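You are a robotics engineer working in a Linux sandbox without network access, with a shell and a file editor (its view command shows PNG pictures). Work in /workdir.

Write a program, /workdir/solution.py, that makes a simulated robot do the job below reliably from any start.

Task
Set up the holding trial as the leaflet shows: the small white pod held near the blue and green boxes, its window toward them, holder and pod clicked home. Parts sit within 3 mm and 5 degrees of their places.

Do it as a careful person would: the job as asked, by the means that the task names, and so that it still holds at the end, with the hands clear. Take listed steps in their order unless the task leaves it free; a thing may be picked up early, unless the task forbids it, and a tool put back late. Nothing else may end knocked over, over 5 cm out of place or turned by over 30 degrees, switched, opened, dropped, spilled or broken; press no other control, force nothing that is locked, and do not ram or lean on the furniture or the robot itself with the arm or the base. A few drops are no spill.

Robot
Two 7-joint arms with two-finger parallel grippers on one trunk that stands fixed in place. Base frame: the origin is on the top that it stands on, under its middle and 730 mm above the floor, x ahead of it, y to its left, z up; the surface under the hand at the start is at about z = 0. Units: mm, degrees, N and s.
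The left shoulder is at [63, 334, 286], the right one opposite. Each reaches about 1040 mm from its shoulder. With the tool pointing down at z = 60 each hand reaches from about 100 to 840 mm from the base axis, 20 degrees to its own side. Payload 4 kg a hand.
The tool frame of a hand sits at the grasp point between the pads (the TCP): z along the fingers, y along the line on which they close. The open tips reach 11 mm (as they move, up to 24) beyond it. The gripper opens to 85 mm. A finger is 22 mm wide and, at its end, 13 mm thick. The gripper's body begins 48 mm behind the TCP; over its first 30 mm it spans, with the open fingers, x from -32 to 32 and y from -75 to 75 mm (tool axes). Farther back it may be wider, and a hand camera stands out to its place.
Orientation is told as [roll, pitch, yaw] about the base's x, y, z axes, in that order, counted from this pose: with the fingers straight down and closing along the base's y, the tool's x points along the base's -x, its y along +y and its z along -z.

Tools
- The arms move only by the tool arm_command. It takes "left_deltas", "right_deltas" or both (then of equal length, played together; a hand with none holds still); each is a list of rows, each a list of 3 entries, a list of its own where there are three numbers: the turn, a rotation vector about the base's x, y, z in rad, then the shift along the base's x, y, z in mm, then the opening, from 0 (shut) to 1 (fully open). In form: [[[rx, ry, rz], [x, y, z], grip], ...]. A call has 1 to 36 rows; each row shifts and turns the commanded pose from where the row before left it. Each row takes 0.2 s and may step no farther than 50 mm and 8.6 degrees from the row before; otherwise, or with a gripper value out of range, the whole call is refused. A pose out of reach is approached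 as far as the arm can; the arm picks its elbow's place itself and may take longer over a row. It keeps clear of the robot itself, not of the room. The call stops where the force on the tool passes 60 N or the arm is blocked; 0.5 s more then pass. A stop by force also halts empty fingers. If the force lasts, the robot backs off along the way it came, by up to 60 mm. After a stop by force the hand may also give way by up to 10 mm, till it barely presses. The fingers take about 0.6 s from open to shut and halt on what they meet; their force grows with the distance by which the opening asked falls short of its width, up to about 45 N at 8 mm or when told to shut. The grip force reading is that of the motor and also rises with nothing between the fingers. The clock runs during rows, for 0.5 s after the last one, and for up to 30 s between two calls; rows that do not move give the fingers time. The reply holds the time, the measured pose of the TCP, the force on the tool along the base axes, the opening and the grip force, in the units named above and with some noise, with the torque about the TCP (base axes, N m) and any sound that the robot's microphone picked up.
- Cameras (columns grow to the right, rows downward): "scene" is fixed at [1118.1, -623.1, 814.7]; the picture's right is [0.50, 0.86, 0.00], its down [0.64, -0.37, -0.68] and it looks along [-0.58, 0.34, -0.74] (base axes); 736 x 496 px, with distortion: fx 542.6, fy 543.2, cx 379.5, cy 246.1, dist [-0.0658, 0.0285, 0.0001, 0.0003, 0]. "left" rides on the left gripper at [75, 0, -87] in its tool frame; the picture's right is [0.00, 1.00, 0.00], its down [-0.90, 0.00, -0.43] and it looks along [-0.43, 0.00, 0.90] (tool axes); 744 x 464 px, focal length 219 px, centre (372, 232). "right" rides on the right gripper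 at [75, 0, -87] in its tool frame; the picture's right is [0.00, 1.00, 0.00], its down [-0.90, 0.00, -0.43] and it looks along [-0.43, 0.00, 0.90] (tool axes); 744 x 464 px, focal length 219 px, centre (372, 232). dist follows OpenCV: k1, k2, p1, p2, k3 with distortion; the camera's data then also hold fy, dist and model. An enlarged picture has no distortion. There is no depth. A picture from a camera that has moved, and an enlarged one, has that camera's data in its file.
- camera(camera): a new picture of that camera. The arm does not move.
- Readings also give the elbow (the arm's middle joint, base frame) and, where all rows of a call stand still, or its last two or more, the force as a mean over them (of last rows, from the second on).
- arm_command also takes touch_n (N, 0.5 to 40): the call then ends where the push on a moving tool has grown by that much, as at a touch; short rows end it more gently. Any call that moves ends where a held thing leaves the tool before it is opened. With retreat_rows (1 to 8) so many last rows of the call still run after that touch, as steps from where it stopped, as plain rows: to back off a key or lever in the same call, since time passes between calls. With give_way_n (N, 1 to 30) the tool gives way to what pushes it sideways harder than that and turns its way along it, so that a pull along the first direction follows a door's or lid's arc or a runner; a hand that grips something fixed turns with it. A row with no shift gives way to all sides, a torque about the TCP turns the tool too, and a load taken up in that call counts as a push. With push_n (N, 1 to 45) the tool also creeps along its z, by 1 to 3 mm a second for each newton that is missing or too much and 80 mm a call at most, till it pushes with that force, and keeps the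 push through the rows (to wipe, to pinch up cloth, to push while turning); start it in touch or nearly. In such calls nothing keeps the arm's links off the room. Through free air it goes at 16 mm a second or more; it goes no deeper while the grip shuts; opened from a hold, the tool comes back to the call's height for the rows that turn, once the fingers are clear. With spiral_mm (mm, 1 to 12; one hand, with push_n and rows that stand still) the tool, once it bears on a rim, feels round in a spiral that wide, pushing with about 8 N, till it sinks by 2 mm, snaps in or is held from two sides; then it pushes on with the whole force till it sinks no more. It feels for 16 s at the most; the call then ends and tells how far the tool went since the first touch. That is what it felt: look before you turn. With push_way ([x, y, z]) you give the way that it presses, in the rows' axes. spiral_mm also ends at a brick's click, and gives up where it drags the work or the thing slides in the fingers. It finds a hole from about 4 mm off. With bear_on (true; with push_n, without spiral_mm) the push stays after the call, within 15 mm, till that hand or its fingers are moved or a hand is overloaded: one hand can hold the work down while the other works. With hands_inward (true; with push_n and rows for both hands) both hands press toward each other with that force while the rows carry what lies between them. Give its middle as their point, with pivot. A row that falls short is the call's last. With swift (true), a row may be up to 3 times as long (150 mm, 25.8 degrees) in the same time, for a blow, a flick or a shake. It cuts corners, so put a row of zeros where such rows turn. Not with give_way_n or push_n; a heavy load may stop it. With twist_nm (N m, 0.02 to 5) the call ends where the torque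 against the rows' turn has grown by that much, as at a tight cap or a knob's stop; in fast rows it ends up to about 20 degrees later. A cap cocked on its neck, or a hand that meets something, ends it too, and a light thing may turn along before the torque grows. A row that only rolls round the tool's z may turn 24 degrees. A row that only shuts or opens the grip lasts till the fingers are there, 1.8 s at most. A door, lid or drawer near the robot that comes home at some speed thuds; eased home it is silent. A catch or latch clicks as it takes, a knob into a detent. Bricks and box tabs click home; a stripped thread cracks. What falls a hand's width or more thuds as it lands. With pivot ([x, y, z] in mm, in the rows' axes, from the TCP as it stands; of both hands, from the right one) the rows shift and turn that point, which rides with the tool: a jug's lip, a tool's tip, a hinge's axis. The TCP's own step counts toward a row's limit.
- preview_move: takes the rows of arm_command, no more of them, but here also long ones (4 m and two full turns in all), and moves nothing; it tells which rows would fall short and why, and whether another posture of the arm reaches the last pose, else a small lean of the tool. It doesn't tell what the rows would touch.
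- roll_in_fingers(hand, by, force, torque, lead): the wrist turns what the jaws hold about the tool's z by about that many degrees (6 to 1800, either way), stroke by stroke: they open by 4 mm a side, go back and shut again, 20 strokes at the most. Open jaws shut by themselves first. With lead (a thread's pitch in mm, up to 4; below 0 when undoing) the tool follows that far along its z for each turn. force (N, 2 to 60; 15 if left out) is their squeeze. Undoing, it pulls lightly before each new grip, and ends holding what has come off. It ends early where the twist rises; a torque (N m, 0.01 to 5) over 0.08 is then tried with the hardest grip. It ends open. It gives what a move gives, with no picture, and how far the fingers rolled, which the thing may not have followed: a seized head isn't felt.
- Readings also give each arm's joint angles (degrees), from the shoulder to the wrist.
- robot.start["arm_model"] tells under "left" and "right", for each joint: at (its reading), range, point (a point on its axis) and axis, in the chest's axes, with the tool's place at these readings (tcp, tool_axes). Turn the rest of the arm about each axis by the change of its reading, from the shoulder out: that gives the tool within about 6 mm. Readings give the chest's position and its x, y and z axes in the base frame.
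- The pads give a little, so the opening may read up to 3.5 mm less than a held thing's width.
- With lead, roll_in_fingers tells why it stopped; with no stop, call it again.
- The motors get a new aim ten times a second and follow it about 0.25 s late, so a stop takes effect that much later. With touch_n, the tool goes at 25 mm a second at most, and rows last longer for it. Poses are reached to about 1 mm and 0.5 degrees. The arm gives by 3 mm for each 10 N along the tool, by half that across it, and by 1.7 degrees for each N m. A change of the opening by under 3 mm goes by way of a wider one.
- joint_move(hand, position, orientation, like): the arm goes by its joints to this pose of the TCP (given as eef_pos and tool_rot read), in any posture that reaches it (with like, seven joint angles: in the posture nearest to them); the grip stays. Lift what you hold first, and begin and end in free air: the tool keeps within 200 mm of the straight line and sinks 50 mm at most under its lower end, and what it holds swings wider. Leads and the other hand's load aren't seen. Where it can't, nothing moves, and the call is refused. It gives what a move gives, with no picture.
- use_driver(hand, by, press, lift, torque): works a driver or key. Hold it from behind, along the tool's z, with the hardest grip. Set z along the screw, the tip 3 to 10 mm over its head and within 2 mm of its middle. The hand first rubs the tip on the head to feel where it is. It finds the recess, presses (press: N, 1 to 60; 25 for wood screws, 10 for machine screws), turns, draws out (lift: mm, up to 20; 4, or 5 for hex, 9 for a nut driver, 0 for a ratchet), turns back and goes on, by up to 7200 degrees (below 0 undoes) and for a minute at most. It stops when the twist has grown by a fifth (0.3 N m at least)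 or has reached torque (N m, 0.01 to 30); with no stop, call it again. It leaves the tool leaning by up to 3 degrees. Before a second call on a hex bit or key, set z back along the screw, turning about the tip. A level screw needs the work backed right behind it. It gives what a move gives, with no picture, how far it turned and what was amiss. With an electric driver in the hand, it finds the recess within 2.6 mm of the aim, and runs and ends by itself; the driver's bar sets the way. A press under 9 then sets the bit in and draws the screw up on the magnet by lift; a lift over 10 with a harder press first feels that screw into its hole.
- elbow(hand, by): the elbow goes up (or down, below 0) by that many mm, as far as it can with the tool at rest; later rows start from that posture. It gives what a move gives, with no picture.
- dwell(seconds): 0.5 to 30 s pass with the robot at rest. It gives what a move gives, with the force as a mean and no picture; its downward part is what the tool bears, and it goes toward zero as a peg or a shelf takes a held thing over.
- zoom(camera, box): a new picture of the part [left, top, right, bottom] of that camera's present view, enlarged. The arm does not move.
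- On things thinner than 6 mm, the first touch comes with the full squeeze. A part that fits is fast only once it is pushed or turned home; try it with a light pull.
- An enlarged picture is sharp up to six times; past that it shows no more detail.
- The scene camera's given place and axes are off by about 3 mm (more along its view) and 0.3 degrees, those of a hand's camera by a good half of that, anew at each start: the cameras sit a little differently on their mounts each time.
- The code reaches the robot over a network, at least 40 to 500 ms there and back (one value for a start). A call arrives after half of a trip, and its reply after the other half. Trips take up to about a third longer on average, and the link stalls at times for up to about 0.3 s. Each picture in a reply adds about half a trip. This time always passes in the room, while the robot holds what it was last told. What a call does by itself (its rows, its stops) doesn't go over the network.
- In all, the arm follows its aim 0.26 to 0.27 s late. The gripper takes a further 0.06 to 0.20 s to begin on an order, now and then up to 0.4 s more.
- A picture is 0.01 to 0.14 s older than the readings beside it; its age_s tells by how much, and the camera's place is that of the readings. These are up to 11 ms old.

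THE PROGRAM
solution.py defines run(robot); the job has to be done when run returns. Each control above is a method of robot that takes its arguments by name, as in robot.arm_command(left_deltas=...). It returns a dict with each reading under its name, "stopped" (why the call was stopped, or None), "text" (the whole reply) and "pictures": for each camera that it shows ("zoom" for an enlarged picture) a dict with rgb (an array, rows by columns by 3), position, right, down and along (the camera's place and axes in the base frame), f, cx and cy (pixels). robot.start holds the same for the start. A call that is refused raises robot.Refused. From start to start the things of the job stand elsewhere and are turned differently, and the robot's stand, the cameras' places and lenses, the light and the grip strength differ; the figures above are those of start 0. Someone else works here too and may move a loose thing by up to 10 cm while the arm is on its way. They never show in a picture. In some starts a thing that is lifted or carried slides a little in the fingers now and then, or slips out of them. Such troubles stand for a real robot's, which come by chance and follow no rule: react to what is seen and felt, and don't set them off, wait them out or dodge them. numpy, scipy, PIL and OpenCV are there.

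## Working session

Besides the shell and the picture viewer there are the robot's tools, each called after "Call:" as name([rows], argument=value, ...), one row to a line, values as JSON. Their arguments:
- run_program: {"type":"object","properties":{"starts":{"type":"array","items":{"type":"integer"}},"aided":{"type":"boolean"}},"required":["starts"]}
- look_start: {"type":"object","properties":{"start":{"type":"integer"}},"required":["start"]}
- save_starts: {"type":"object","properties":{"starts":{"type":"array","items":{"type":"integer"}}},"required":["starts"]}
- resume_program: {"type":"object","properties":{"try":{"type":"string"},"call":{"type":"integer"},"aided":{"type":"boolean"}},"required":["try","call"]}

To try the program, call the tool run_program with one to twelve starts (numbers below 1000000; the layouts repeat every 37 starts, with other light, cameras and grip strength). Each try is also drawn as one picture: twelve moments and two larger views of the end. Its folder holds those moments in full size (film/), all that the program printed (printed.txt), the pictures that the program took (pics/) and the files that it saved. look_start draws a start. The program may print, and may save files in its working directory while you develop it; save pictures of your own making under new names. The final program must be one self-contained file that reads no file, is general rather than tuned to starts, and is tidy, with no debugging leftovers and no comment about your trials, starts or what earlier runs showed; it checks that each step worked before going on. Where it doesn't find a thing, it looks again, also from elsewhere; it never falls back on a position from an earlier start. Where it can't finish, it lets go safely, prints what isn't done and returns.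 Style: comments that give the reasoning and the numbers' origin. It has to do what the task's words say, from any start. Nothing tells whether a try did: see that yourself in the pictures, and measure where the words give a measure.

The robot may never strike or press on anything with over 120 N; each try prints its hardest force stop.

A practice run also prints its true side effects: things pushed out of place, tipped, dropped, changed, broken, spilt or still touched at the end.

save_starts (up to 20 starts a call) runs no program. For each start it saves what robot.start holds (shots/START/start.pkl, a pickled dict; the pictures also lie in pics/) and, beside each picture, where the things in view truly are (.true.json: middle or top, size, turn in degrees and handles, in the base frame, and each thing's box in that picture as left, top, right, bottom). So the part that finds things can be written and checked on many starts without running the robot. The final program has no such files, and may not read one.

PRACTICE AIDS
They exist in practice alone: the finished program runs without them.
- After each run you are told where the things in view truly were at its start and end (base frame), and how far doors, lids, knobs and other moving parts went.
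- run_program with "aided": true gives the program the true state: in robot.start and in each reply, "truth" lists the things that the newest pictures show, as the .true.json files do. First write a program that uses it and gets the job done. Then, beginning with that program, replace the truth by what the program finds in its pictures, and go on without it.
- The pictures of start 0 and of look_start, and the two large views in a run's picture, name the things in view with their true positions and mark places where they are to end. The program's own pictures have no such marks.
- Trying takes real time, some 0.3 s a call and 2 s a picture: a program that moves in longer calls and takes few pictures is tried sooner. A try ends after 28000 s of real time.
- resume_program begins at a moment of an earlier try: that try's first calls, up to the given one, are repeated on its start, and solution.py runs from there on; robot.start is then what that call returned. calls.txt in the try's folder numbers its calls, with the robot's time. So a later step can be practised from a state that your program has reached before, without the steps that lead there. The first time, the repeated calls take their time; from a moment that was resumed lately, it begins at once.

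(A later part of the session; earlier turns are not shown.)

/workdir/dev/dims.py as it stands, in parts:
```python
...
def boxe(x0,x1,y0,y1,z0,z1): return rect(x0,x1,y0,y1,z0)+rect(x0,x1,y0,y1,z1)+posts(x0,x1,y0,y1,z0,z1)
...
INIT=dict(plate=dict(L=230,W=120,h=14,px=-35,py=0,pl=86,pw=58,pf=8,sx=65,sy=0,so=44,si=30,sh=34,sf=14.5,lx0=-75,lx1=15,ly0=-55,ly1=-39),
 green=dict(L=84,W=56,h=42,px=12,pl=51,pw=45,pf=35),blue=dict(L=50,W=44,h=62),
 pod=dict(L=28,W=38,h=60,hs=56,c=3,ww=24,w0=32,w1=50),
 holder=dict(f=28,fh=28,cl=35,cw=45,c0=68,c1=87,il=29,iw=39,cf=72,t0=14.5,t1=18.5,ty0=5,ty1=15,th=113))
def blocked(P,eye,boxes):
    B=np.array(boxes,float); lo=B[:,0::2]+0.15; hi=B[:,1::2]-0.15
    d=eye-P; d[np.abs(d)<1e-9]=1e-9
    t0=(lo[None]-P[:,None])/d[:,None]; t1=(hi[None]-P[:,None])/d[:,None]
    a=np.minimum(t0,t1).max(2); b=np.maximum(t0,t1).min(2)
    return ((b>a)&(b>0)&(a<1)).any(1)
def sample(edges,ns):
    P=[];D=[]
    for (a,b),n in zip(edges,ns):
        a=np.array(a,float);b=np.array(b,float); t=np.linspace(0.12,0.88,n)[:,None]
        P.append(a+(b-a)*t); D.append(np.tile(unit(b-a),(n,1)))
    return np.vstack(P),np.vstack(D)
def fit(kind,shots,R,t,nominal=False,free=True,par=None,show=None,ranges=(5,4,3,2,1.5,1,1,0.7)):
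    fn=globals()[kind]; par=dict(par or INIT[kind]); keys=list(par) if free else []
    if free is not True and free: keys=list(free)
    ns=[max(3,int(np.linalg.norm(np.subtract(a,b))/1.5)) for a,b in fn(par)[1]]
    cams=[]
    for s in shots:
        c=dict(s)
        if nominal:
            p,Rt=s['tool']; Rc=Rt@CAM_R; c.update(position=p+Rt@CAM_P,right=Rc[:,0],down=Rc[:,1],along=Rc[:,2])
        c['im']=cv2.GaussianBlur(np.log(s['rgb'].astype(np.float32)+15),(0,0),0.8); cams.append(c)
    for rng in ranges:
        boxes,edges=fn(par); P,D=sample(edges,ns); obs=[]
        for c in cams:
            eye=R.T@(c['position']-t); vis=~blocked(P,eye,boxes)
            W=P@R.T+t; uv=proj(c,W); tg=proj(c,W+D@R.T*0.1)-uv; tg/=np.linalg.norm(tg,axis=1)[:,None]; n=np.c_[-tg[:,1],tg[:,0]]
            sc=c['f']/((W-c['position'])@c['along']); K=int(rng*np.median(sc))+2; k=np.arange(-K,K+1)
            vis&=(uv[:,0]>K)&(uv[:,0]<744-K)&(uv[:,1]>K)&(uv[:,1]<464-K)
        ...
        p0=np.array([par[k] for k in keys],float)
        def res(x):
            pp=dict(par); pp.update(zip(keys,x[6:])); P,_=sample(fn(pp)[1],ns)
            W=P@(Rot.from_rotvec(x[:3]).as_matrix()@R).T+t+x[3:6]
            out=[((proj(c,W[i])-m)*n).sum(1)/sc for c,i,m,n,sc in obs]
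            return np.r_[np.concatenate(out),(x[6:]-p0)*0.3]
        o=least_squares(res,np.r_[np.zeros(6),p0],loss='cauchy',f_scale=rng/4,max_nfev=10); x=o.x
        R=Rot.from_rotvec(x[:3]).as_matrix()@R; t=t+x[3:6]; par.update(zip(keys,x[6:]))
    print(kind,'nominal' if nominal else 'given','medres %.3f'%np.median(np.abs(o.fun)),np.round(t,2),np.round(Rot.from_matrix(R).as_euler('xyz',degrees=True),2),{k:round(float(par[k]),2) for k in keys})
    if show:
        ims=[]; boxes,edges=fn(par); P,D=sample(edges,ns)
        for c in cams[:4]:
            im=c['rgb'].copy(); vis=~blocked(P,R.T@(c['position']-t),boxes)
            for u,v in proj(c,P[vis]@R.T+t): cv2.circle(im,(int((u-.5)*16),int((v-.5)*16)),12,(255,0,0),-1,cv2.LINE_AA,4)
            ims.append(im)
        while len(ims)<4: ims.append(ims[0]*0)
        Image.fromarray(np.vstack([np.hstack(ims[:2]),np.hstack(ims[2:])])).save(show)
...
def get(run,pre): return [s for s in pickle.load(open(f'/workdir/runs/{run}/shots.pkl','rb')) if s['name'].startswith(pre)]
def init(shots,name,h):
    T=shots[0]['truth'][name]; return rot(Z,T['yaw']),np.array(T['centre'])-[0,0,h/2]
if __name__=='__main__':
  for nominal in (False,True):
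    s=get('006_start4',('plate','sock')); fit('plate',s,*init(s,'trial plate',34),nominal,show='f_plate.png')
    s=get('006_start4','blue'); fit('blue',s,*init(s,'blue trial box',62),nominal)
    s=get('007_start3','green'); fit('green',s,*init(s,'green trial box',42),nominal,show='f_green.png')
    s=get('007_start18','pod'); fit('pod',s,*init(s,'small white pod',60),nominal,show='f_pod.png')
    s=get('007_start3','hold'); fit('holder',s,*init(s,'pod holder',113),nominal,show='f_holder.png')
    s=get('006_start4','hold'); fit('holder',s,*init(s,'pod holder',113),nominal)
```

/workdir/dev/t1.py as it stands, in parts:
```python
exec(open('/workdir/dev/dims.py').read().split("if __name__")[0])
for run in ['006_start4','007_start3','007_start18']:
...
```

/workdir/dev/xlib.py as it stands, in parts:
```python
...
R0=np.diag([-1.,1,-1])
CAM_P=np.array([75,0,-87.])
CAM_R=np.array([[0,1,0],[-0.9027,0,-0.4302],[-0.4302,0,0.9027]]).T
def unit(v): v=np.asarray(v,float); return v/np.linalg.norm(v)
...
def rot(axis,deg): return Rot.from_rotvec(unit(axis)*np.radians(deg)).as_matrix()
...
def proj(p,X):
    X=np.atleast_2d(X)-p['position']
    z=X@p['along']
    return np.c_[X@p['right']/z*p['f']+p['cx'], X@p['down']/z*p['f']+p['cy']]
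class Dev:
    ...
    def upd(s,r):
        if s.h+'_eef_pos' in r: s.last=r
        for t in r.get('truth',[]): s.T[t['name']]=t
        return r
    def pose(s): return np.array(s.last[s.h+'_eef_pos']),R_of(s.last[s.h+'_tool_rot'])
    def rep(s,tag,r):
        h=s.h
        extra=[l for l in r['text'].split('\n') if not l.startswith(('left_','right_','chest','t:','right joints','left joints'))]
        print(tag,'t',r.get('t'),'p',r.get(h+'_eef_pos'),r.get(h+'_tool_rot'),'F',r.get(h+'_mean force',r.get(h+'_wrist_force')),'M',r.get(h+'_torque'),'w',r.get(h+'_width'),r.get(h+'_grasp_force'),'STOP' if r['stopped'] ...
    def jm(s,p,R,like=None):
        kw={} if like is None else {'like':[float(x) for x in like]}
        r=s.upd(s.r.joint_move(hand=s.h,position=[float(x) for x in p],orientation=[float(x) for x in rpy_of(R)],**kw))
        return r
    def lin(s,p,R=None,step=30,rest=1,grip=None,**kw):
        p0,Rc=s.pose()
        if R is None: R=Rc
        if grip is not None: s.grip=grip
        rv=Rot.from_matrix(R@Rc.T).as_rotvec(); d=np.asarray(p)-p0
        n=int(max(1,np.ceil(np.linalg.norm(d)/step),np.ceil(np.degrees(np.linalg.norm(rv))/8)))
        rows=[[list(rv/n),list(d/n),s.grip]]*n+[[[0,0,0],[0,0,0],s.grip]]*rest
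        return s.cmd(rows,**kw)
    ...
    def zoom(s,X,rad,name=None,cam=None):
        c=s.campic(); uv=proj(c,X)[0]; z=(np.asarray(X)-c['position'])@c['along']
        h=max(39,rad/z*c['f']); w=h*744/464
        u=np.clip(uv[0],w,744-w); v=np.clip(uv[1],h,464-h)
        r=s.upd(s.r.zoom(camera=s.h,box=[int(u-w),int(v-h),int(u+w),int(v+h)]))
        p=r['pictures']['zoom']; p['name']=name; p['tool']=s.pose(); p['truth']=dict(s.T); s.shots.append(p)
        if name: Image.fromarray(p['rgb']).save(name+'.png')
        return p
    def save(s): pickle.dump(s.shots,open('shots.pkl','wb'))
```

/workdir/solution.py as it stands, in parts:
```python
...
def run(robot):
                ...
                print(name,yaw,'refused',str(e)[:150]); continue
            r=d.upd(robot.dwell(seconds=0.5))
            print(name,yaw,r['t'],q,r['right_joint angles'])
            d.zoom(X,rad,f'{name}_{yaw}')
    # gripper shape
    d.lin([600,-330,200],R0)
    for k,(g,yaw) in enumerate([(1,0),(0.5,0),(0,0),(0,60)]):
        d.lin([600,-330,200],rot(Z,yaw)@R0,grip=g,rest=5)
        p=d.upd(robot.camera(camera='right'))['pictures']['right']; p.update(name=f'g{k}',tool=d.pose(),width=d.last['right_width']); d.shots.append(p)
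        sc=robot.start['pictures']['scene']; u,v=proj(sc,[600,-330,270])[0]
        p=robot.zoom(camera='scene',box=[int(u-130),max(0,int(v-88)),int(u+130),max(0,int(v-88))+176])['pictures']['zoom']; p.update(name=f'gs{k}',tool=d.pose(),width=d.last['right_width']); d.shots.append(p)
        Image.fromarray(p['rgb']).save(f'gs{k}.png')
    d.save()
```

View /workdir/f_holder.png

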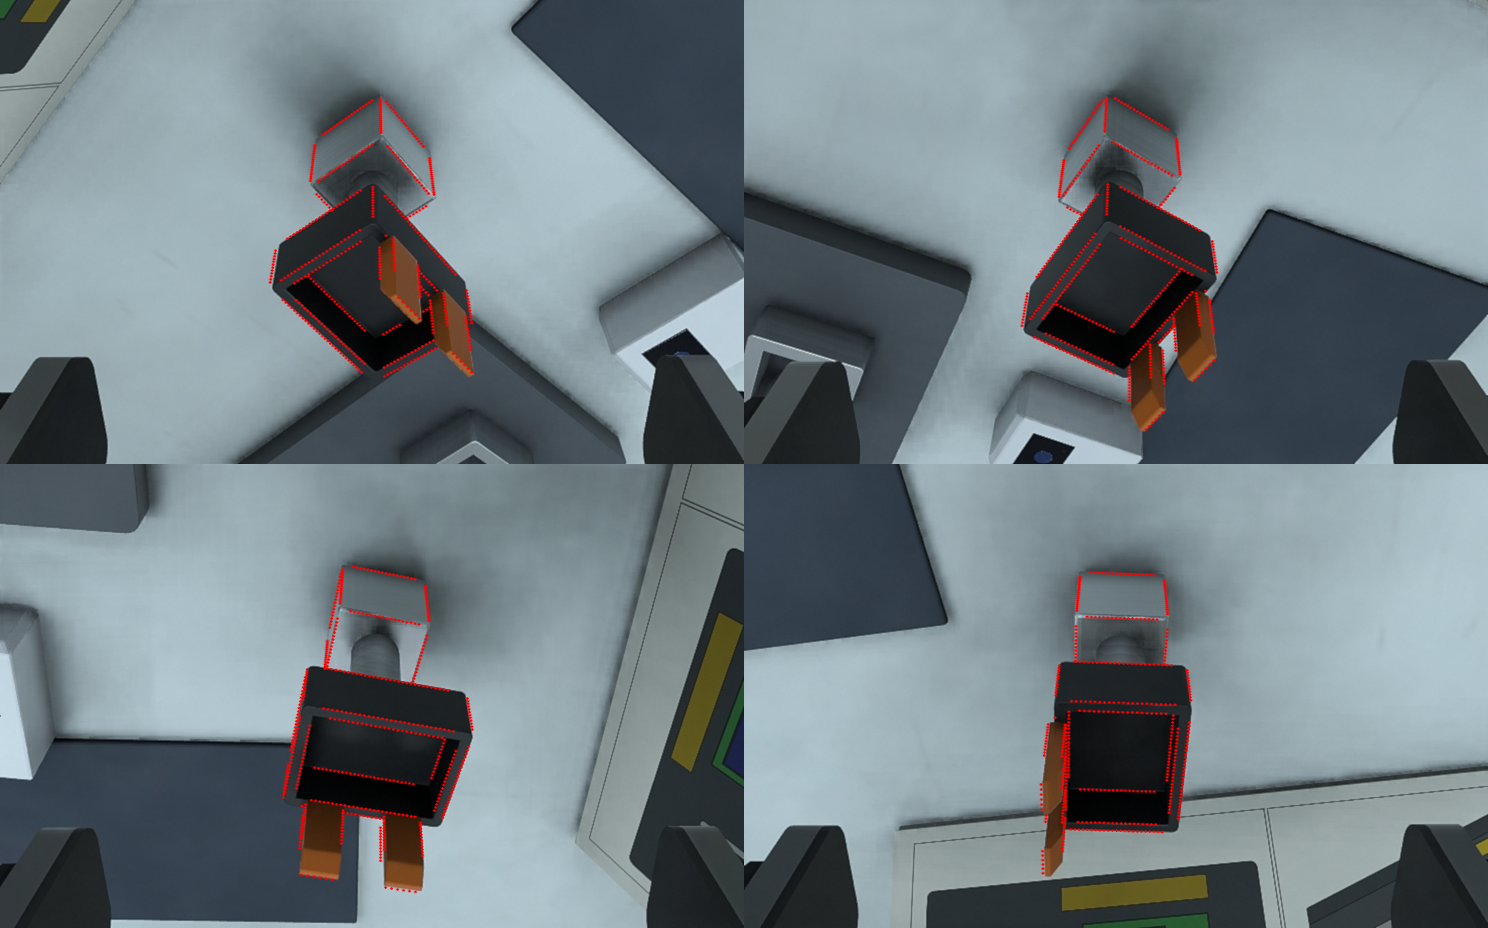

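```bash
cd /workdir; cat > dev/dims2.py <<'E'
exec(open('/workdir/dev/dims.py').read().split("if __name__")[0])
def cam_of(s,he,nominal):
    if nominal:
        p,Rt=s['tool']; Rc=Rt@CAM_R; pos=p+Rt@CAM_P
    else: Rc=np.c_[s['right'],s['down'],s['along']]; pos=s['position']
    Rt=Rc@CAM_R.T
    pos=pos+Rt@he[:3]; Rc=Rt@Rot.from_rotvec(np.radians(he[3:])).as_matrix()@CAM_R
    return dict(position=pos,right=Rc[:,0],down=Rc[:,1],along=Rc[:,2],f=s['f'],cx=s['cx'],cy=s['cy'])
def joint(objs,nominal,ranges=(3,2.5,2,1.5,1,1,0.7,0.6),tag=''):
    he=np.zeros(6)
    for o in objs:
        o['fn']=globals()[o['kind']]; o['par']=dict(INIT[o['kind']]); o['ns']=[max(3,int(np.linalg.norm(np.subtract(a,b))/2.5)) for a,b in o['fn'](o['par'])[1]]
        for s in o['shots']: s['im']=cv2.GaussianBlur(np.log(s['rgb'].astype(np.float32)+15),(0,0),0.8)
    for it,rng in enumerate(ranges):
        for o in objs:
            R,t=o['R'],o['t']; boxes,edges=o['fn'](o['par']); P,D=sample(edges,o['ns']); o['obs']=[]
            o['keys']=list(o['par']) if it>=2 else []
            for s in o['shots']:
                c=cam_of(s,he,nominal)
                eye=R.T@(c['position']-t); vis=~blocked(P,eye,boxes)
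                W=P@R.T+t; uv=proj(c,W); tg=proj(c,W+D@R.T*0.1)-uv; tg/=np.linalg.norm(tg,axis=1)[:,None]; n=np.c_[-tg[:,1],tg[:,0]]
                sc=c['f']/((W-c['position'])@c['along']); K=int(rng*np.median(sc))+2; k=np.arange(-K,K+1)
                vis&=(uv[:,0]>K)&(uv[:,0]<744-K)&(uv[:,1]>K)&(uv[:,1]<464-K)
                pr=0
                for oo in (-2,0,2):
                    q=(uv[:,None]+n[:,None]*k[None,:,None]+tg[:,None]*oo).astype(np.float32)-PIX
                    pr=pr+cv2.remap(s['im'],q[...,0],q[...,1],cv2.INTER_LINEAR)/3
                g=np.linalg.norm(pr[:,2:]-pr[:,:-2],axis=2); kk=k[1:-1]
                j=np.argmax((g*np.exp(-0.5*(kk/(K*0.8))**2))[:,1:-1],1)+1; r=np.arange(len(j))
                a,b,cc=g[r,j-1],g[r,j],g[r,j+1]; vis&=(b>=a)&(b>=cc)&(b>0.03)
                off=kk[j]+0.5*(a-cc)/np.minimum(a-2*b+cc,-1e-9)
                o['obs'].append((s,np.where(vis)[0],(uv+n*off[:,None])[vis],n[vis],sc[vis]))
        def unpack(x,o,i):
            pp=dict(o['par']); pp.update(zip(o['keys'],x[i+3:i+3+len(o['keys'])]))
            return rot(Z,x[i+2])@o['R'],o['t']+[x[i],x[i+1],0],pp,i+3+len(o['keys'])
        x0=np.r_[he,np.concatenate([np.r_[0,0,0,[o['par'][k] for k in o['keys']]] for o in objs])]
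        def res(x):
            out=[(x-x0)*0.3];i=6
            for o in objs:
                R,t,pp,i=unpack(x,o,i); W=sample(o['fn'](pp)[1],o['ns'])[0]@R.T+t
                out+=[((proj(cam_of(s,x[:6],nominal),W[j])-m)*n).sum(1)/sc for s,j,m,n,sc in o['obs']]
            return np.concatenate(out)
        sol=least_squares(res,x0,loss='cauchy',f_scale=rng/4,max_nfev=4); x=sol.x; he=x[:6]; i=6
        for o in objs: o['R'],o['t'],o['par'],i=unpack(x,o,i)
    print('==','nominal' if nominal else 'given','he',np.round(he,2),'medres %.3f'%np.median(np.abs(sol.fun)),len(sol.fun))
    for o in objs:
        print(o['kind'],np.round(o['t']-o['t0'],2),np.round(Rot.from_matrix(o['R']).as_euler('xyz',degrees=True)[2],2),' '.join(f'{k}={v:.1f}' for k,v in o['par'].items()))
        ims=[]; boxes,edges=o['fn'](o['par']); P,D=sample(edges,o['ns']); R,t=o['R'],o['t']
        for s in (o['shots'][:2]+o['shots'][-2:]):
            c=cam_of(s,he,nominal); im=s['rgb'].copy(); vis=~blocked(P,R.T@(c['position']-t),boxes)
            for u,v in proj(c,P[vis]@R.T+t): cv2.circle(im,(int((u-PIX)*16),int((v-PIX)*16)),12,(255,0,0),-1,cv2.LINE_AA,4)
            ims.append(im)
        Image.fromarray(np.vstack([np.hstack(ims[:2]),np.hstack(ims[2:])])).save(f"f_{o['kind']}{tag}.png")
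PIX=0.5
INIT['plate'].update(h=15,px=-34.8,pl=85,pw=57,pf=9,sx=66.5,si=31,sh=34,sf=15,lx0=-80,lx1=20,ly0=-54,ly1=-38)
INIT['holder'].update(f=29.5,fh=32,c0=71,c1=89,cf=75,ty0=6,ty1=16)
INIT['green'].update(pf=34)
def ob(kind,run,pre,name,h,z=0):
    s=get(run,pre); R,t=init(s,name,h); t[2]=z; return dict(kind=kind,shots=s,R=R,t=t,t0=t.copy())
if __name__=='__main__':
  for nominal in (True,False):
    r='006_start4'; joint([ob('plate',r,('plate','sock'),'trial plate',34),ob('blue',r,'blue','blue trial box',62),ob('holder',r,'hold','pod holder',113,4),ob('pod',r,'pod','small white pod',60)],nominal)
    r='007_start3'; joint([ob('green',r,'green','green trial box',42),ob('holder',r,'hold','pod holder',113)],nominal,tag='3')
    r='007_start18'; joint([ob('green',r,'green','green trial box',42),ob('pod',r,'pod','small white pod',60)],nominal,tag='18')
E
time python3 dev/dims2.py
```

```text
== nominal he [-0.08 -1.51 -1.3  -0.08  0.2  -0.  ] medres 0.080 5264
plate [ 0.31 -0.04  0.  ] 135.01 L=230.0 W=120.6 h=14.9 px=-36.3 py=0.2 pl=85.3 pw=57.2 pf=8.2 sx=65.9 sy=0.1 so=43.7 si=30.9 sh=33.2 sf=15.0 lx0=-80.4 lx1=19.9 ly0=-54.1 ly1=-38.1
blue [-0.58 -0.09  0.  ] 36.36 L=49.6 W=43.9 h=60.5
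holder [ 0.68 -0.15  0.  ] -150.63 f=29.5 fh=30.9 cl=34.7 cw=44.7 c0=71.0 c1=89.5 il=28.8 iw=38.8 cf=75.7 t0=14.4 t1=18.4 ty0=6.0 ty1=16.0 th=112.7
pod [-0.43  0.33  0.  ] 173.57 L=28.1 W=38.2 h=59.3 hs=56.3 c=2.7 ww=24.0 w0=32.0 w1=50.0
== nominal he [0.24 2.92 1.47 0.24 0.16 1.31] medres 0.085 2126
green [ 0.34 -0.06  0.  ] 23.15 L=83.3 W=55.6 h=40.5 px=11.9 pl=50.8 pw=44.8 pf=33.0
holder [ 0.11 -0.42  0.  ] 126.49 f=29.2 fh=31.0 cl=34.1 cw=44.4 c0=70.1 c1=88.6 il=28.4 iw=38.5 cf=75.0 t0=14.3 t1=18.5 ty0=5.9 ty1=15.9 th=111.9
== nominal he [-3.26  5.1   1.46  0.39  0.48  1.73] medres 0.071 1484
green [-0.3   0.01  0.  ] 29.35 L=84.7 W=56.4 h=41.4 px=12.1 pl=51.5 pw=45.5 pf=33.7
pod [0.11 0.21 0.  ] -101.1 L=28.2 W=38.1 h=59.7 hs=56.5 c=2.5 ww=24.5 w0=28.6 w1=49.4
== given he [-0.23 -1.28  1.11 -0.08  0.13  0.06] medres 0.074 5437
plate [-0.82  0.55  0.  ] 134.93 L=229.4 W=119.4 h=13.8 px=-36.0 py=-0.0 pl=85.0 pw=56.9 pf=6.6 sx=65.9 sy=0.0 so=43.6 si=30.8 sh=31.8 sf=14.4 lx0=-79.9 lx1=19.9 ly0=-53.9 ly1=-37.9
blue [-1.5   0.54  0.  ] 36.84 L=49.7 W=43.7 h=58.9
holder [-0.56  0.7   0.  ] -150.63 f=29.4 fh=30.1 cl=34.7 cw=44.6 c0=70.1 c1=88.3 il=28.7 iw=38.6 cf=74.6 t0=14.3 t1=18.4 ty0=6.0 ty1=15.9 th=111.3
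pod [-1.26  0.9   0.  ] 173.53 L=27.9 W=37.8 h=58.1 hs=54.9 c=2.6 ww=23.6 w0=32.6 w1=50.1
== given he [ 1.22 -5.14 -1.38 -0.42  0.16 -1.85] medres 0.069 2216
green [-0.47  0.7   0.  ] 26.35 L=84.3 W=56.1 h=41.0 px=12.0 pl=51.4 pw=45.3 pf=33.4
holder [-0.94  0.35  0.  ] 129.77 f=29.7 fh=32.0 cl=34.6 cw=44.8 c0=70.7 c1=89.4 il=29.0 iw=38.9 cf=75.6 t0=14.5 t1=18.6 ty0=6.0 ty1=16.1 th=113.0
== given he [ 0.14  1.87 -9.07  0.12  0.57  0.33] medres 0.074 1480
green [-0.92 -0.35  0.  ] 30.78 L=88.4 W=58.9 h=43.1 px=12.7 pl=53.8 pw=47.5 pf=35.1
pod [-0.85 -0.07  0.  ] -99.62 L=29.5 W=39.7 h=62.4 hs=59.2 c=2.6 ww=24.8 w0=29.9 w1=51.8
real	0m49.863s
user	1m0.333s
sys	0m1.503s
```

```bash
cd /workdir
cat > dev/x3.py <<'E'
def run(robot):
    d=Dev(robot)
    d.rep('up',d.lin(d.pose()[0]+[50,80,90]))
    d.upd(robot.arm_command(left_deltas=[[[0,0,0],[0,40,5],1]]*7))
    sc=robot.start['pictures']['scene']
    def shot(name):
        d.upd(robot.dwell(seconds=0.5))
        p,R=d.pose(); u,v=proj(sc,p-R[:,2]*70)[0]
        p=robot.zoom(camera='scene',box=[int(u-120),max(0,int(v-81)),int(u+120),max(0,int(v-81))+162])['pictures']['zoom']; p.update(name=name,tool=d.pose(),width=d.last['right_width']); d.shots.append(p)
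        p=d.upd(robot.camera(camera='right'))['pictures']['right']; p.update(name='h'+name,tool=d.pose(),width=d.last['right_width']); d.shots.append(p)
    z=unit([-0.5,0,-0.86]); 
    for k,(g,yaw) in enumerate([(1,90),(1,180),(0.5,180),(0,180)]):
        R=rot([0,1,0],-25)@rot(Z,yaw)@R0
        if k<2: d.rep('j',d.jm([600,-330,160],R,like=[0,40,0,80,0,60,(yaw+360)%360-180]))
        d.rep('l',d.lin([600,-330,160],R,grip=g,rest=5))
        shot(f'g{k}')
    d.lin([600,-330,330],R,grip=1)
    for i,b in enumerate([[80,50,360,330],[90,60,250,170],[200,50,330,150],[90,170,250,280],[230,130,360,230]]):
        p=robot.zoom(camera='scene',box=b)['pictures']['zoom']; p.update(name=f'leaf{i}',truth=dict(d.T)); d.shots.append(p)
    for i,pos in enumerate([[480,-400,330],[560,-480,330],[400,-330,330]]):
        d.jm(pos,rot(Z,-135)@R0,like=[0,40,0,80,0,60,45]); d.upd(robot.dwell(seconds=1))
        d.zoom(d.T['leaflet']['centre'],190,f'lh{i}')
    d.save()
E
cat dev/xlib.py dev/x3.py > solution.py
```

```text
(no output)
```

Call:
run_program(starts=[4], aided=true)

```text
start 4: the program ran to its end; ended at 48 s after 35 calls; force stops 0; side effects: none; picture: runs/008_start4/film.png
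truly, at the start (base frame, mm): green trial box middle [795.0, -460.0, 21.0], turned 137.0 degrees; blue trial box middle [563.0, -480.0, 31.0], turned 37.0 degrees; pod holder middle [324.0, -211.0, 61.0], turned -151.0 degrees; small white pod middle [638.0, -239.0, 30.0], turned 173.0 degrees; leaflet middle [313.0, -556.0, 133.0], turned 136.0 degrees; trial plate middle [590.0, -357.0, 17.0], turned 135.0 degrees; parts mat middle [362.0, -212.0, 2.0], turned 143.0 degrees
truly, at the end (base frame, mm): green trial box middle [795.0, -460.0, 21.0], turned 137.0 degrees; blue trial box middle [563.0, -480.0, 31.0], turned 37.0 degrees; pod holder middle [324.0, -211.0, 61.0], turned -151.0 degrees; small white pod middle [638.0, -239.0, 30.0], turned 173.0 degrees; leaflet middle [313.0, -556.0, 133.0], turned 136.0 degrees; parts mat middle [362.0, -212.0, 2.0], turned 143.0 degrees; trial plate middle [590.0, -357.0, 17.0], turned 135.0 degrees
up t 1.9 p [547.8, -484.1, 331.4] [0.0, 0.0, 0.0] F [-0.2, 0.8, -0.5] M [0.01, 0.0, -0.01] w 85.2 0.1   
j t 9.8 p [600.0, -330.3, 159.7] [-24.9, -0.1, 90.0] F [0.8, 0.5, -0.4] M [0.02, 0.03, 0.01] w 85.2 0.1   
l t 11.7 p [600.2, -329.4, 160.7] [-24.9, -0.1, 90.0] F [-0.08, 0.03, 0.0] M [-0.05, -0.02, 0.0] w 85.2 0.0   
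j t 18.0 p [600.0, -329.6, 159.9] [0.1, 25.1, 179.9] F [-0.8, -0.6, -0.7] M [0.0, -0.01, 0.0] w 85.2 0.1   
l t 20.0 p [600.0, -330.6, 159.9] [0.0, 25.1, -179.7] F [0.32, -0.08, -0.02] M [0.02, 0.04, 0.0] w 85.2 0.0   
l t 23.8 p [599.8, -329.5, 160.0] [0.0, 24.6, 179.9] F [-0.03, 0.31, -0.15] M [0.02, -0.01, 0.0] w 42.8 0.1   
l t 27.6 p [600.2, -330.8, 160.1] [0.0, 25.4, 179.9] F [-0.15, -0.02, -0.15] M [-0.02, 0.02, -0.02] w 0.0 22.6
```

```bash
cd /workdir; cat > dev/t2.py <<'E'
exec(open('/workdir/dev/dims.py').read().split("if __name__")[0])
def grip(w):
    h=w/2; tip=np.interp(w,[0,20,43,65,85],[24,23.5,21.5,17,11])
    out=[]
    for s in (1,-1):
        for x,y0,y1,z0,z1 in [(11,h,h+14,tip-38,tip),(14,h,h+33,tip-60,tip-33),(20,max(h-15,0),np.interp(w,[0,85],[62,75]),-78,-45)]:
            out.append((-x,x,*sorted((s*y0,s*y1)),z0,z1))
    out+=[(-38,38,-64,64,-105,-65),(-46,46,-46,46,-200,-105),(-66,-36,-18,18,-110,-65),(62,100,-22,22,-122,-84),(40,100,-45,45,-175,-130)]
    return out
ims=[]
for s in get('008_start4',('g','hg0','hg2')):
    p,R=s['tool']; im=cv2.LUT(s['rgb'],(255*(np.arange(256)/255)**0.55).astype(np.uint8))
    for b in grip(s['width']):
        for a,c in boxe(*b):
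            P=np.linspace(a,c,20)@R.T+p; P=P[(P-s['position'])@s['along']>10]
            if len(P)>1: cv2.polylines(im,[proj(s,P).astype(np.int32)],False,(255,0,0),1)
    ims.append(cv2.copyMakeBorder(im,0,499-im.shape[0],0,744-im.shape[1],0))
Image.fromarray(np.vstack([np.hstack([ims[0],ims[2]]),np.hstack([ims[3],ims[5]]),np.hstack([ims[1],ims[4]])])).save('v.png')
E
python3 dev/t2.py
```

```text
(no output)
```

View /workdir/v.png

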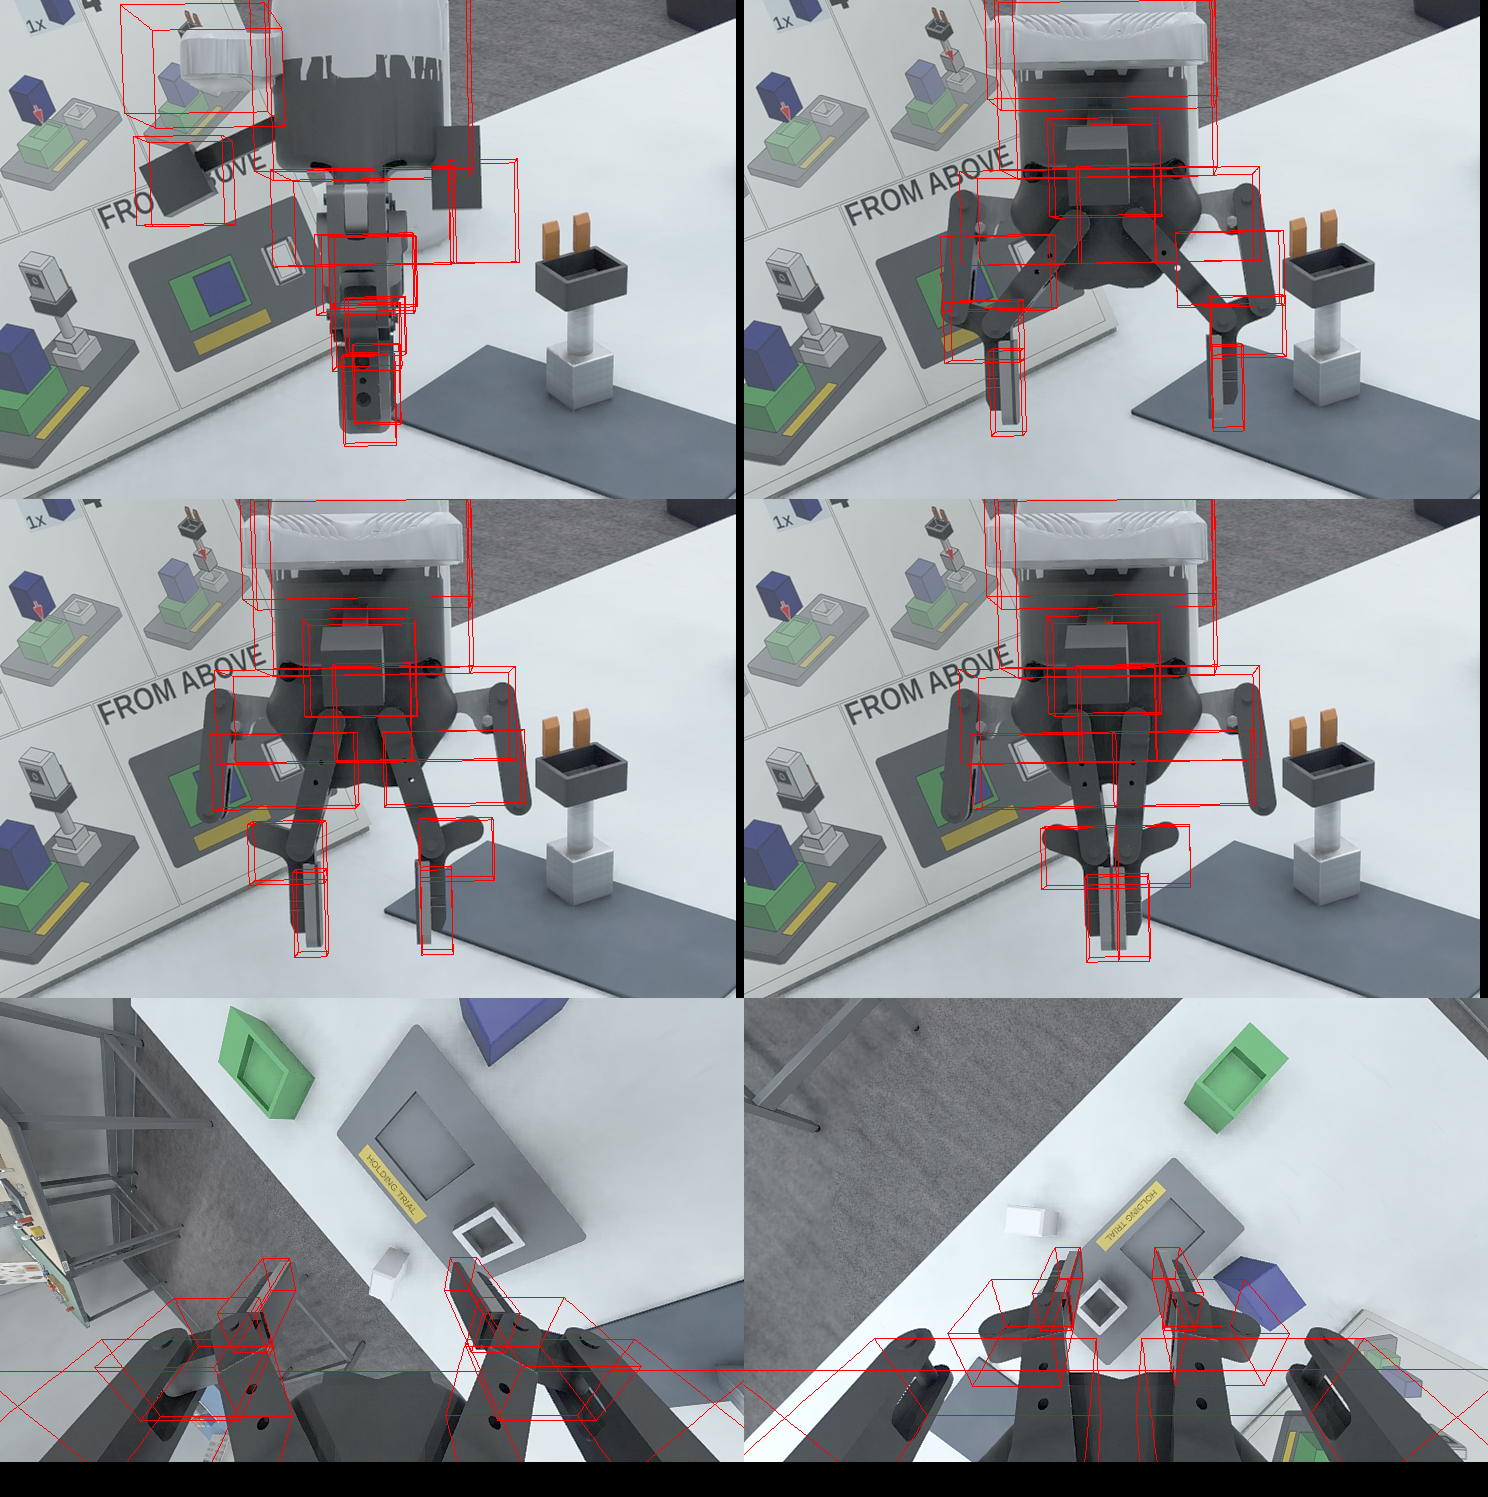

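```bash
cd /workdir
cat > dev/t3.py <<'E'
exec(open('/workdir/dev/dims.py').read().split("if __name__")[0])
import json
def rectify(s,T,y0=-96,slope=55,k=1.5):
    R=rot(Z,T['yaw']); c=np.array(T['centre'])*[1,1,0]
    u,v=np.meshgrid(np.arange(-230,230,1/k),np.arange(340,-20,-1/k))
    P=np.c_[u.ravel(),y0+v.ravel()*np.cos(np.radians(slope)),v.ravel()*np.sin(np.radians(slope))]@R.T+c
    q=proj(s,P).astype(np.float32).reshape(*u.shape,2)-0.5
    rgb=s['rgb']
    if 'dist' in s: rgb=cv2.undistort(rgb,np.array([[s['f'],0,s['cx']],[0,s['f'],s['cy']],[0,0,1]]),np.array(s['dist']))
    return cv2.remap(rgb,q[...,0],q[...,1],cv2.INTER_LINEAR)
ims=[]
for s in get('008_start4',('lh','leaf0')):
    im=rectify(s,s['truth']['leaflet'])
    for u in range(-200,201,50): cv2.line(im,(int((u+230)*1.5),0),(int((u+230)*1.5),540),(255,0,0),1) if s['name']=='lh0' else 0
    for v in range(0,340,50): cv2.line(im,(0,int((340-v)*1.5)),(690,int((340-v)*1.5)),(255,0,0),1) if s['name']=='lh0' else 0
    ims.append(im)
Image.fromarray(np.vstack([np.hstack(ims[:2]),np.hstack(ims[2:])])).save('v.png')
ims=[]
for n in range(37):
    if n in (9,24): continue
    st=pickle.load(open(f'shots/{n}/start.pkl','rb')); T=[t for c in ('scene','left','right') for t in json.load(open(f'shots/{n}/pics/000_{c}.true.json'))['things'] if t['name']=='leaflet'][0]
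    ims.append(rectify(st['pictures']['scene'],T,k=0.6))
Image.fromarray(np.vstack([np.hstack(ims[i*7:i*7+7]) for i in range(5)])).save('v2.png')
E
python3 dev/t3.py
```

```text
(no output)
```

View /workdir/v.png

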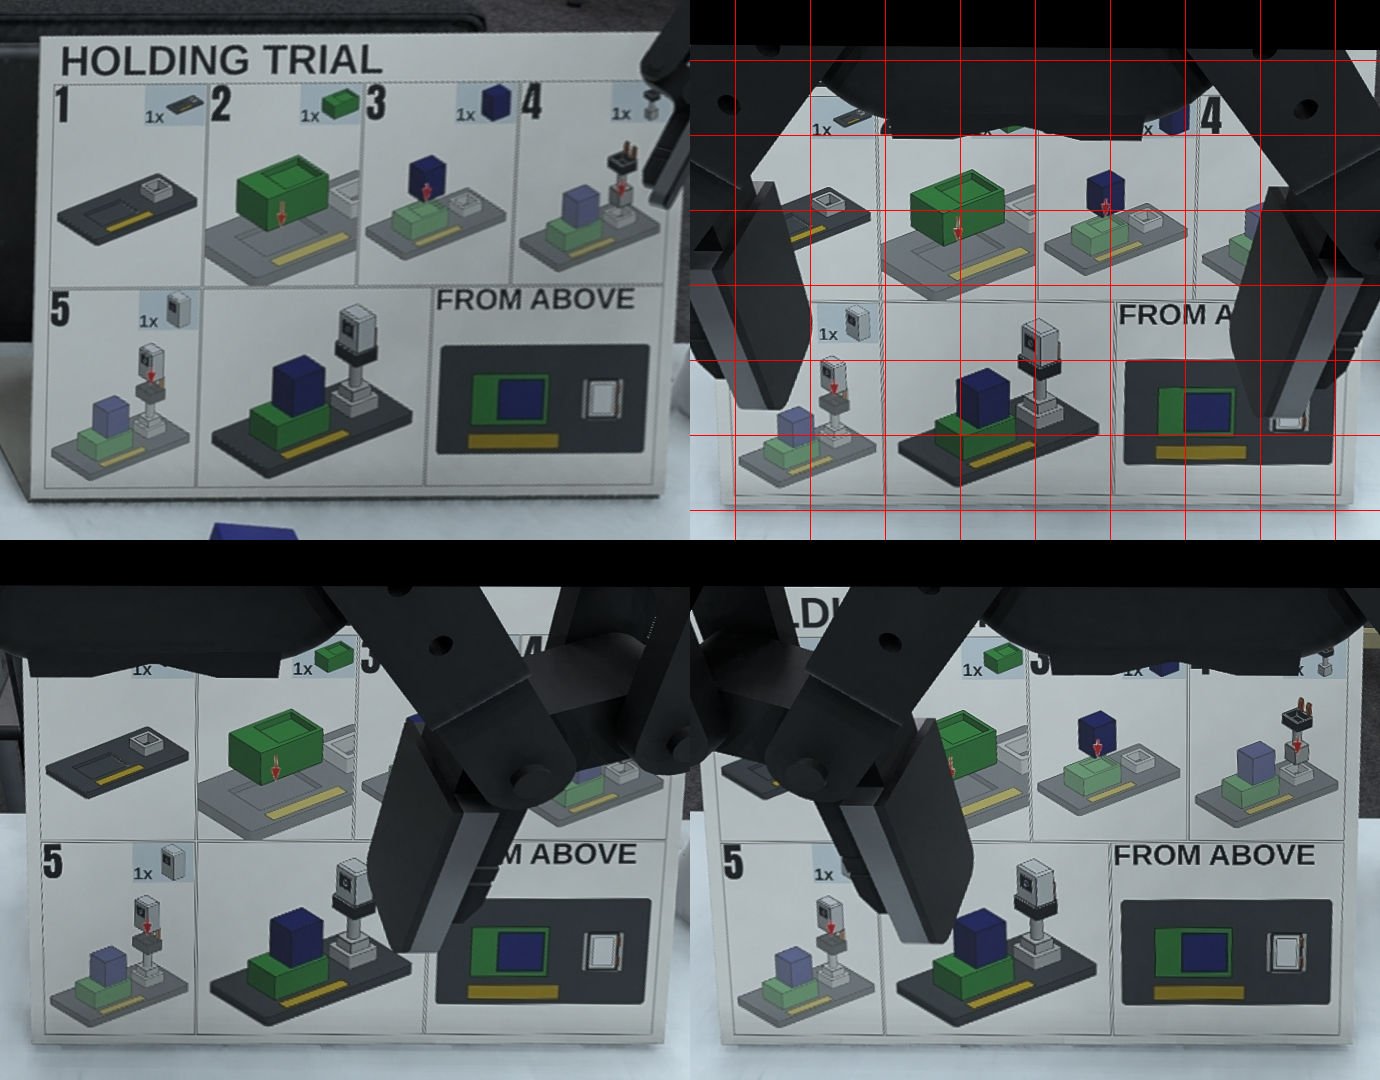

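View /workdir/v2.png

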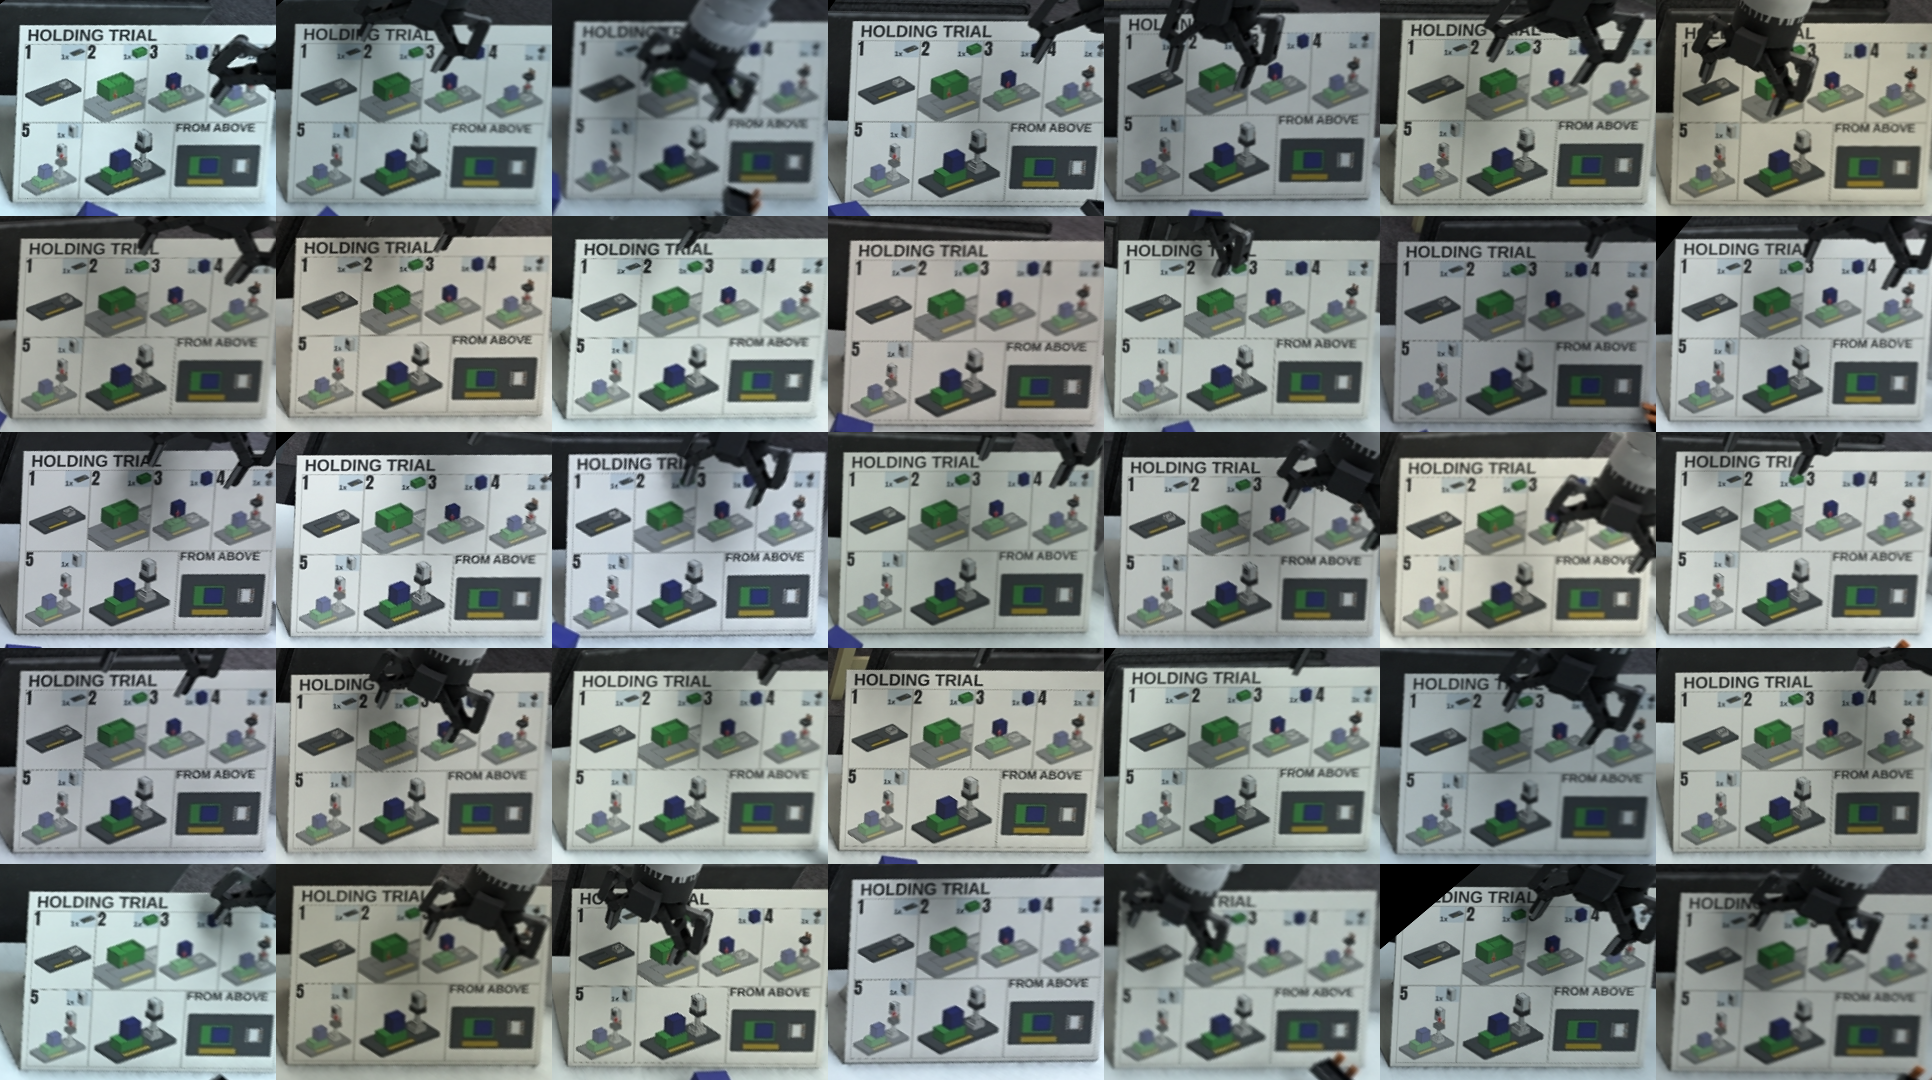

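```bash
cd /workdir; cat > dev/t4.py <<'E'
exec(open('/workdir/dev/t3.py').read().split("ims=[]")[0])
S=get('008_start4',('lh','leaf0'))
best=[]
for slope in (57,58,59,60,61,62):
  for y0 in (-100,-98,-96,-94,-92):
    G=[rectify(s,s['truth']['leaflet'],y0,slope,k=1).astype(float).mean(2) for s in S]
    def cc(a,b,sl): 
        a=a[sl]-cv2.GaussianBlur(a,(0,0),6)[sl]; b=b[sl]-cv2.GaussianBlur(b,(0,0),6)[sl]; return (a*b).sum()/np.sqrt((a*a).sum()*(b*b).sum())
    best.append((cc(G[2],G[3],np.s_[210:330,30:230])+cc(G[1],G[3],np.s_[100:190,200:330])+cc(G[1],G[2],np.s_[100:190,90:230]),slope,y0))
print(sorted(best)[-4:])
_,slope,y0=max(best)
ims=[rectify(s,s['truth']['leaflet'],y0,slope,k=2) for s in (S[0],S[2])]
for im in ims:
    for u in range(-200,201,50): cv2.line(im,((u+230)*2,0),((u+230)*2,720),(255,0,0),1)
    for v in range(0,340,50): cv2.line(im,(0,(340-v)*2),(920,(340-v)*2),(255,0,0),1)
Image.fromarray(np.hstack(ims)).save('v.png')
E
python3 dev/t4.py
cat > dev/x4.py <<'E'
def run(robot):
    d=Dev(robot)
    p=d.pose()[0]; d.lin([p[0],p[1],340])
    l=np.array(robot.start['left_eef_pos']); dl=(np.array([420,300,340])-l)/10
    d.upd(robot.arm_command(left_deltas=[[[0,0,0],list(dl),1]]*10))
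    def shot(name):
        d.upd(robot.dwell(seconds=0.5))
        for b in ([0,0,744,464],):
            p=d.upd(robot.camera(camera='right'))['pictures']['right']; p.update(name=name,tool=d.pose(),width=d.last['right_width'],q=d.last['right_joint angles']); d.shots.append(p)
    for i,(pos,yaw) in enumerate([([600,-520,340],-90),([560,-330,340],-90),([420,-130,340],-90)]):
        r=d.lin(pos,rot(Z,yaw)@R0,step=45); print(r['right_joint angles'],r['right_eef_pos'],r['stopped']); shot(f's{i}')
    p=d.upd(robot.camera(camera='scene'))['pictures']['scene']; p.update(name='scene'); d.shots.append(p)
    d.shots[0]['truth']=d.T
    d.save()
E
python3 - <<'E'
import pickle
print([round(pickle.load(open(f'/workdir/shots/{s}/start.pkl','rb'))['right_joint angles'][6]) for s in range(37) if s!=24])
print([round(pickle.load(open(f'/workdir/shots/{s}/start.pkl','rb'))['right_joint angles'][2]) for s in range(37) if s!=24])
print([pickle.load(open(f'/workdir/shots/{s}/start.pkl','rb'))['right_tool_rot'] for s in range(12)])
E
```

```text
[(np.float64(2.465871165353979), 59, -100), (np.float64(2.5610133761198193), 60, -98), (np.float64(2.5713757562282935), 60, -96), (np.float64(2.603975499894917), 61, -94)]
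[-147, -137, -138, -140, -138, -139, -138, -139, -134, -138, -137, -132, -136, -147, -148, -143, -146, -146, -145, -153, -140, -137, -138, -137, -141, -136, -144, -138, -133, -152, -140, -136, -139, -135, -136, -136]
[42, 15, 28, 63, 31, 38, 26, 31, 22, 14, 17, 24, 17, 47, 27, 46, 50, 26, 56, 60, 63, 12, 23, 40, 32, 31, 47, 31, 91, -1, 63, 30, 26, 18, 29, 15]
[[0.0, 0.0, 0.0], [0.0, 0.0, 0.0], [0.0, 0.0, 0.0], [0.0, 0.0, 0.0], [0.0, 0.0, 0.0], [0.0, 0.0, 0.0], [0.0, 0.0, 0.0], [0.0, 0.0, 0.0], [0.0, 0.0, 0.0], [0.0, 0.0, 0.0], [0.0, 0.0, 0.0], [0.0, 0.0, 0.0]]
```

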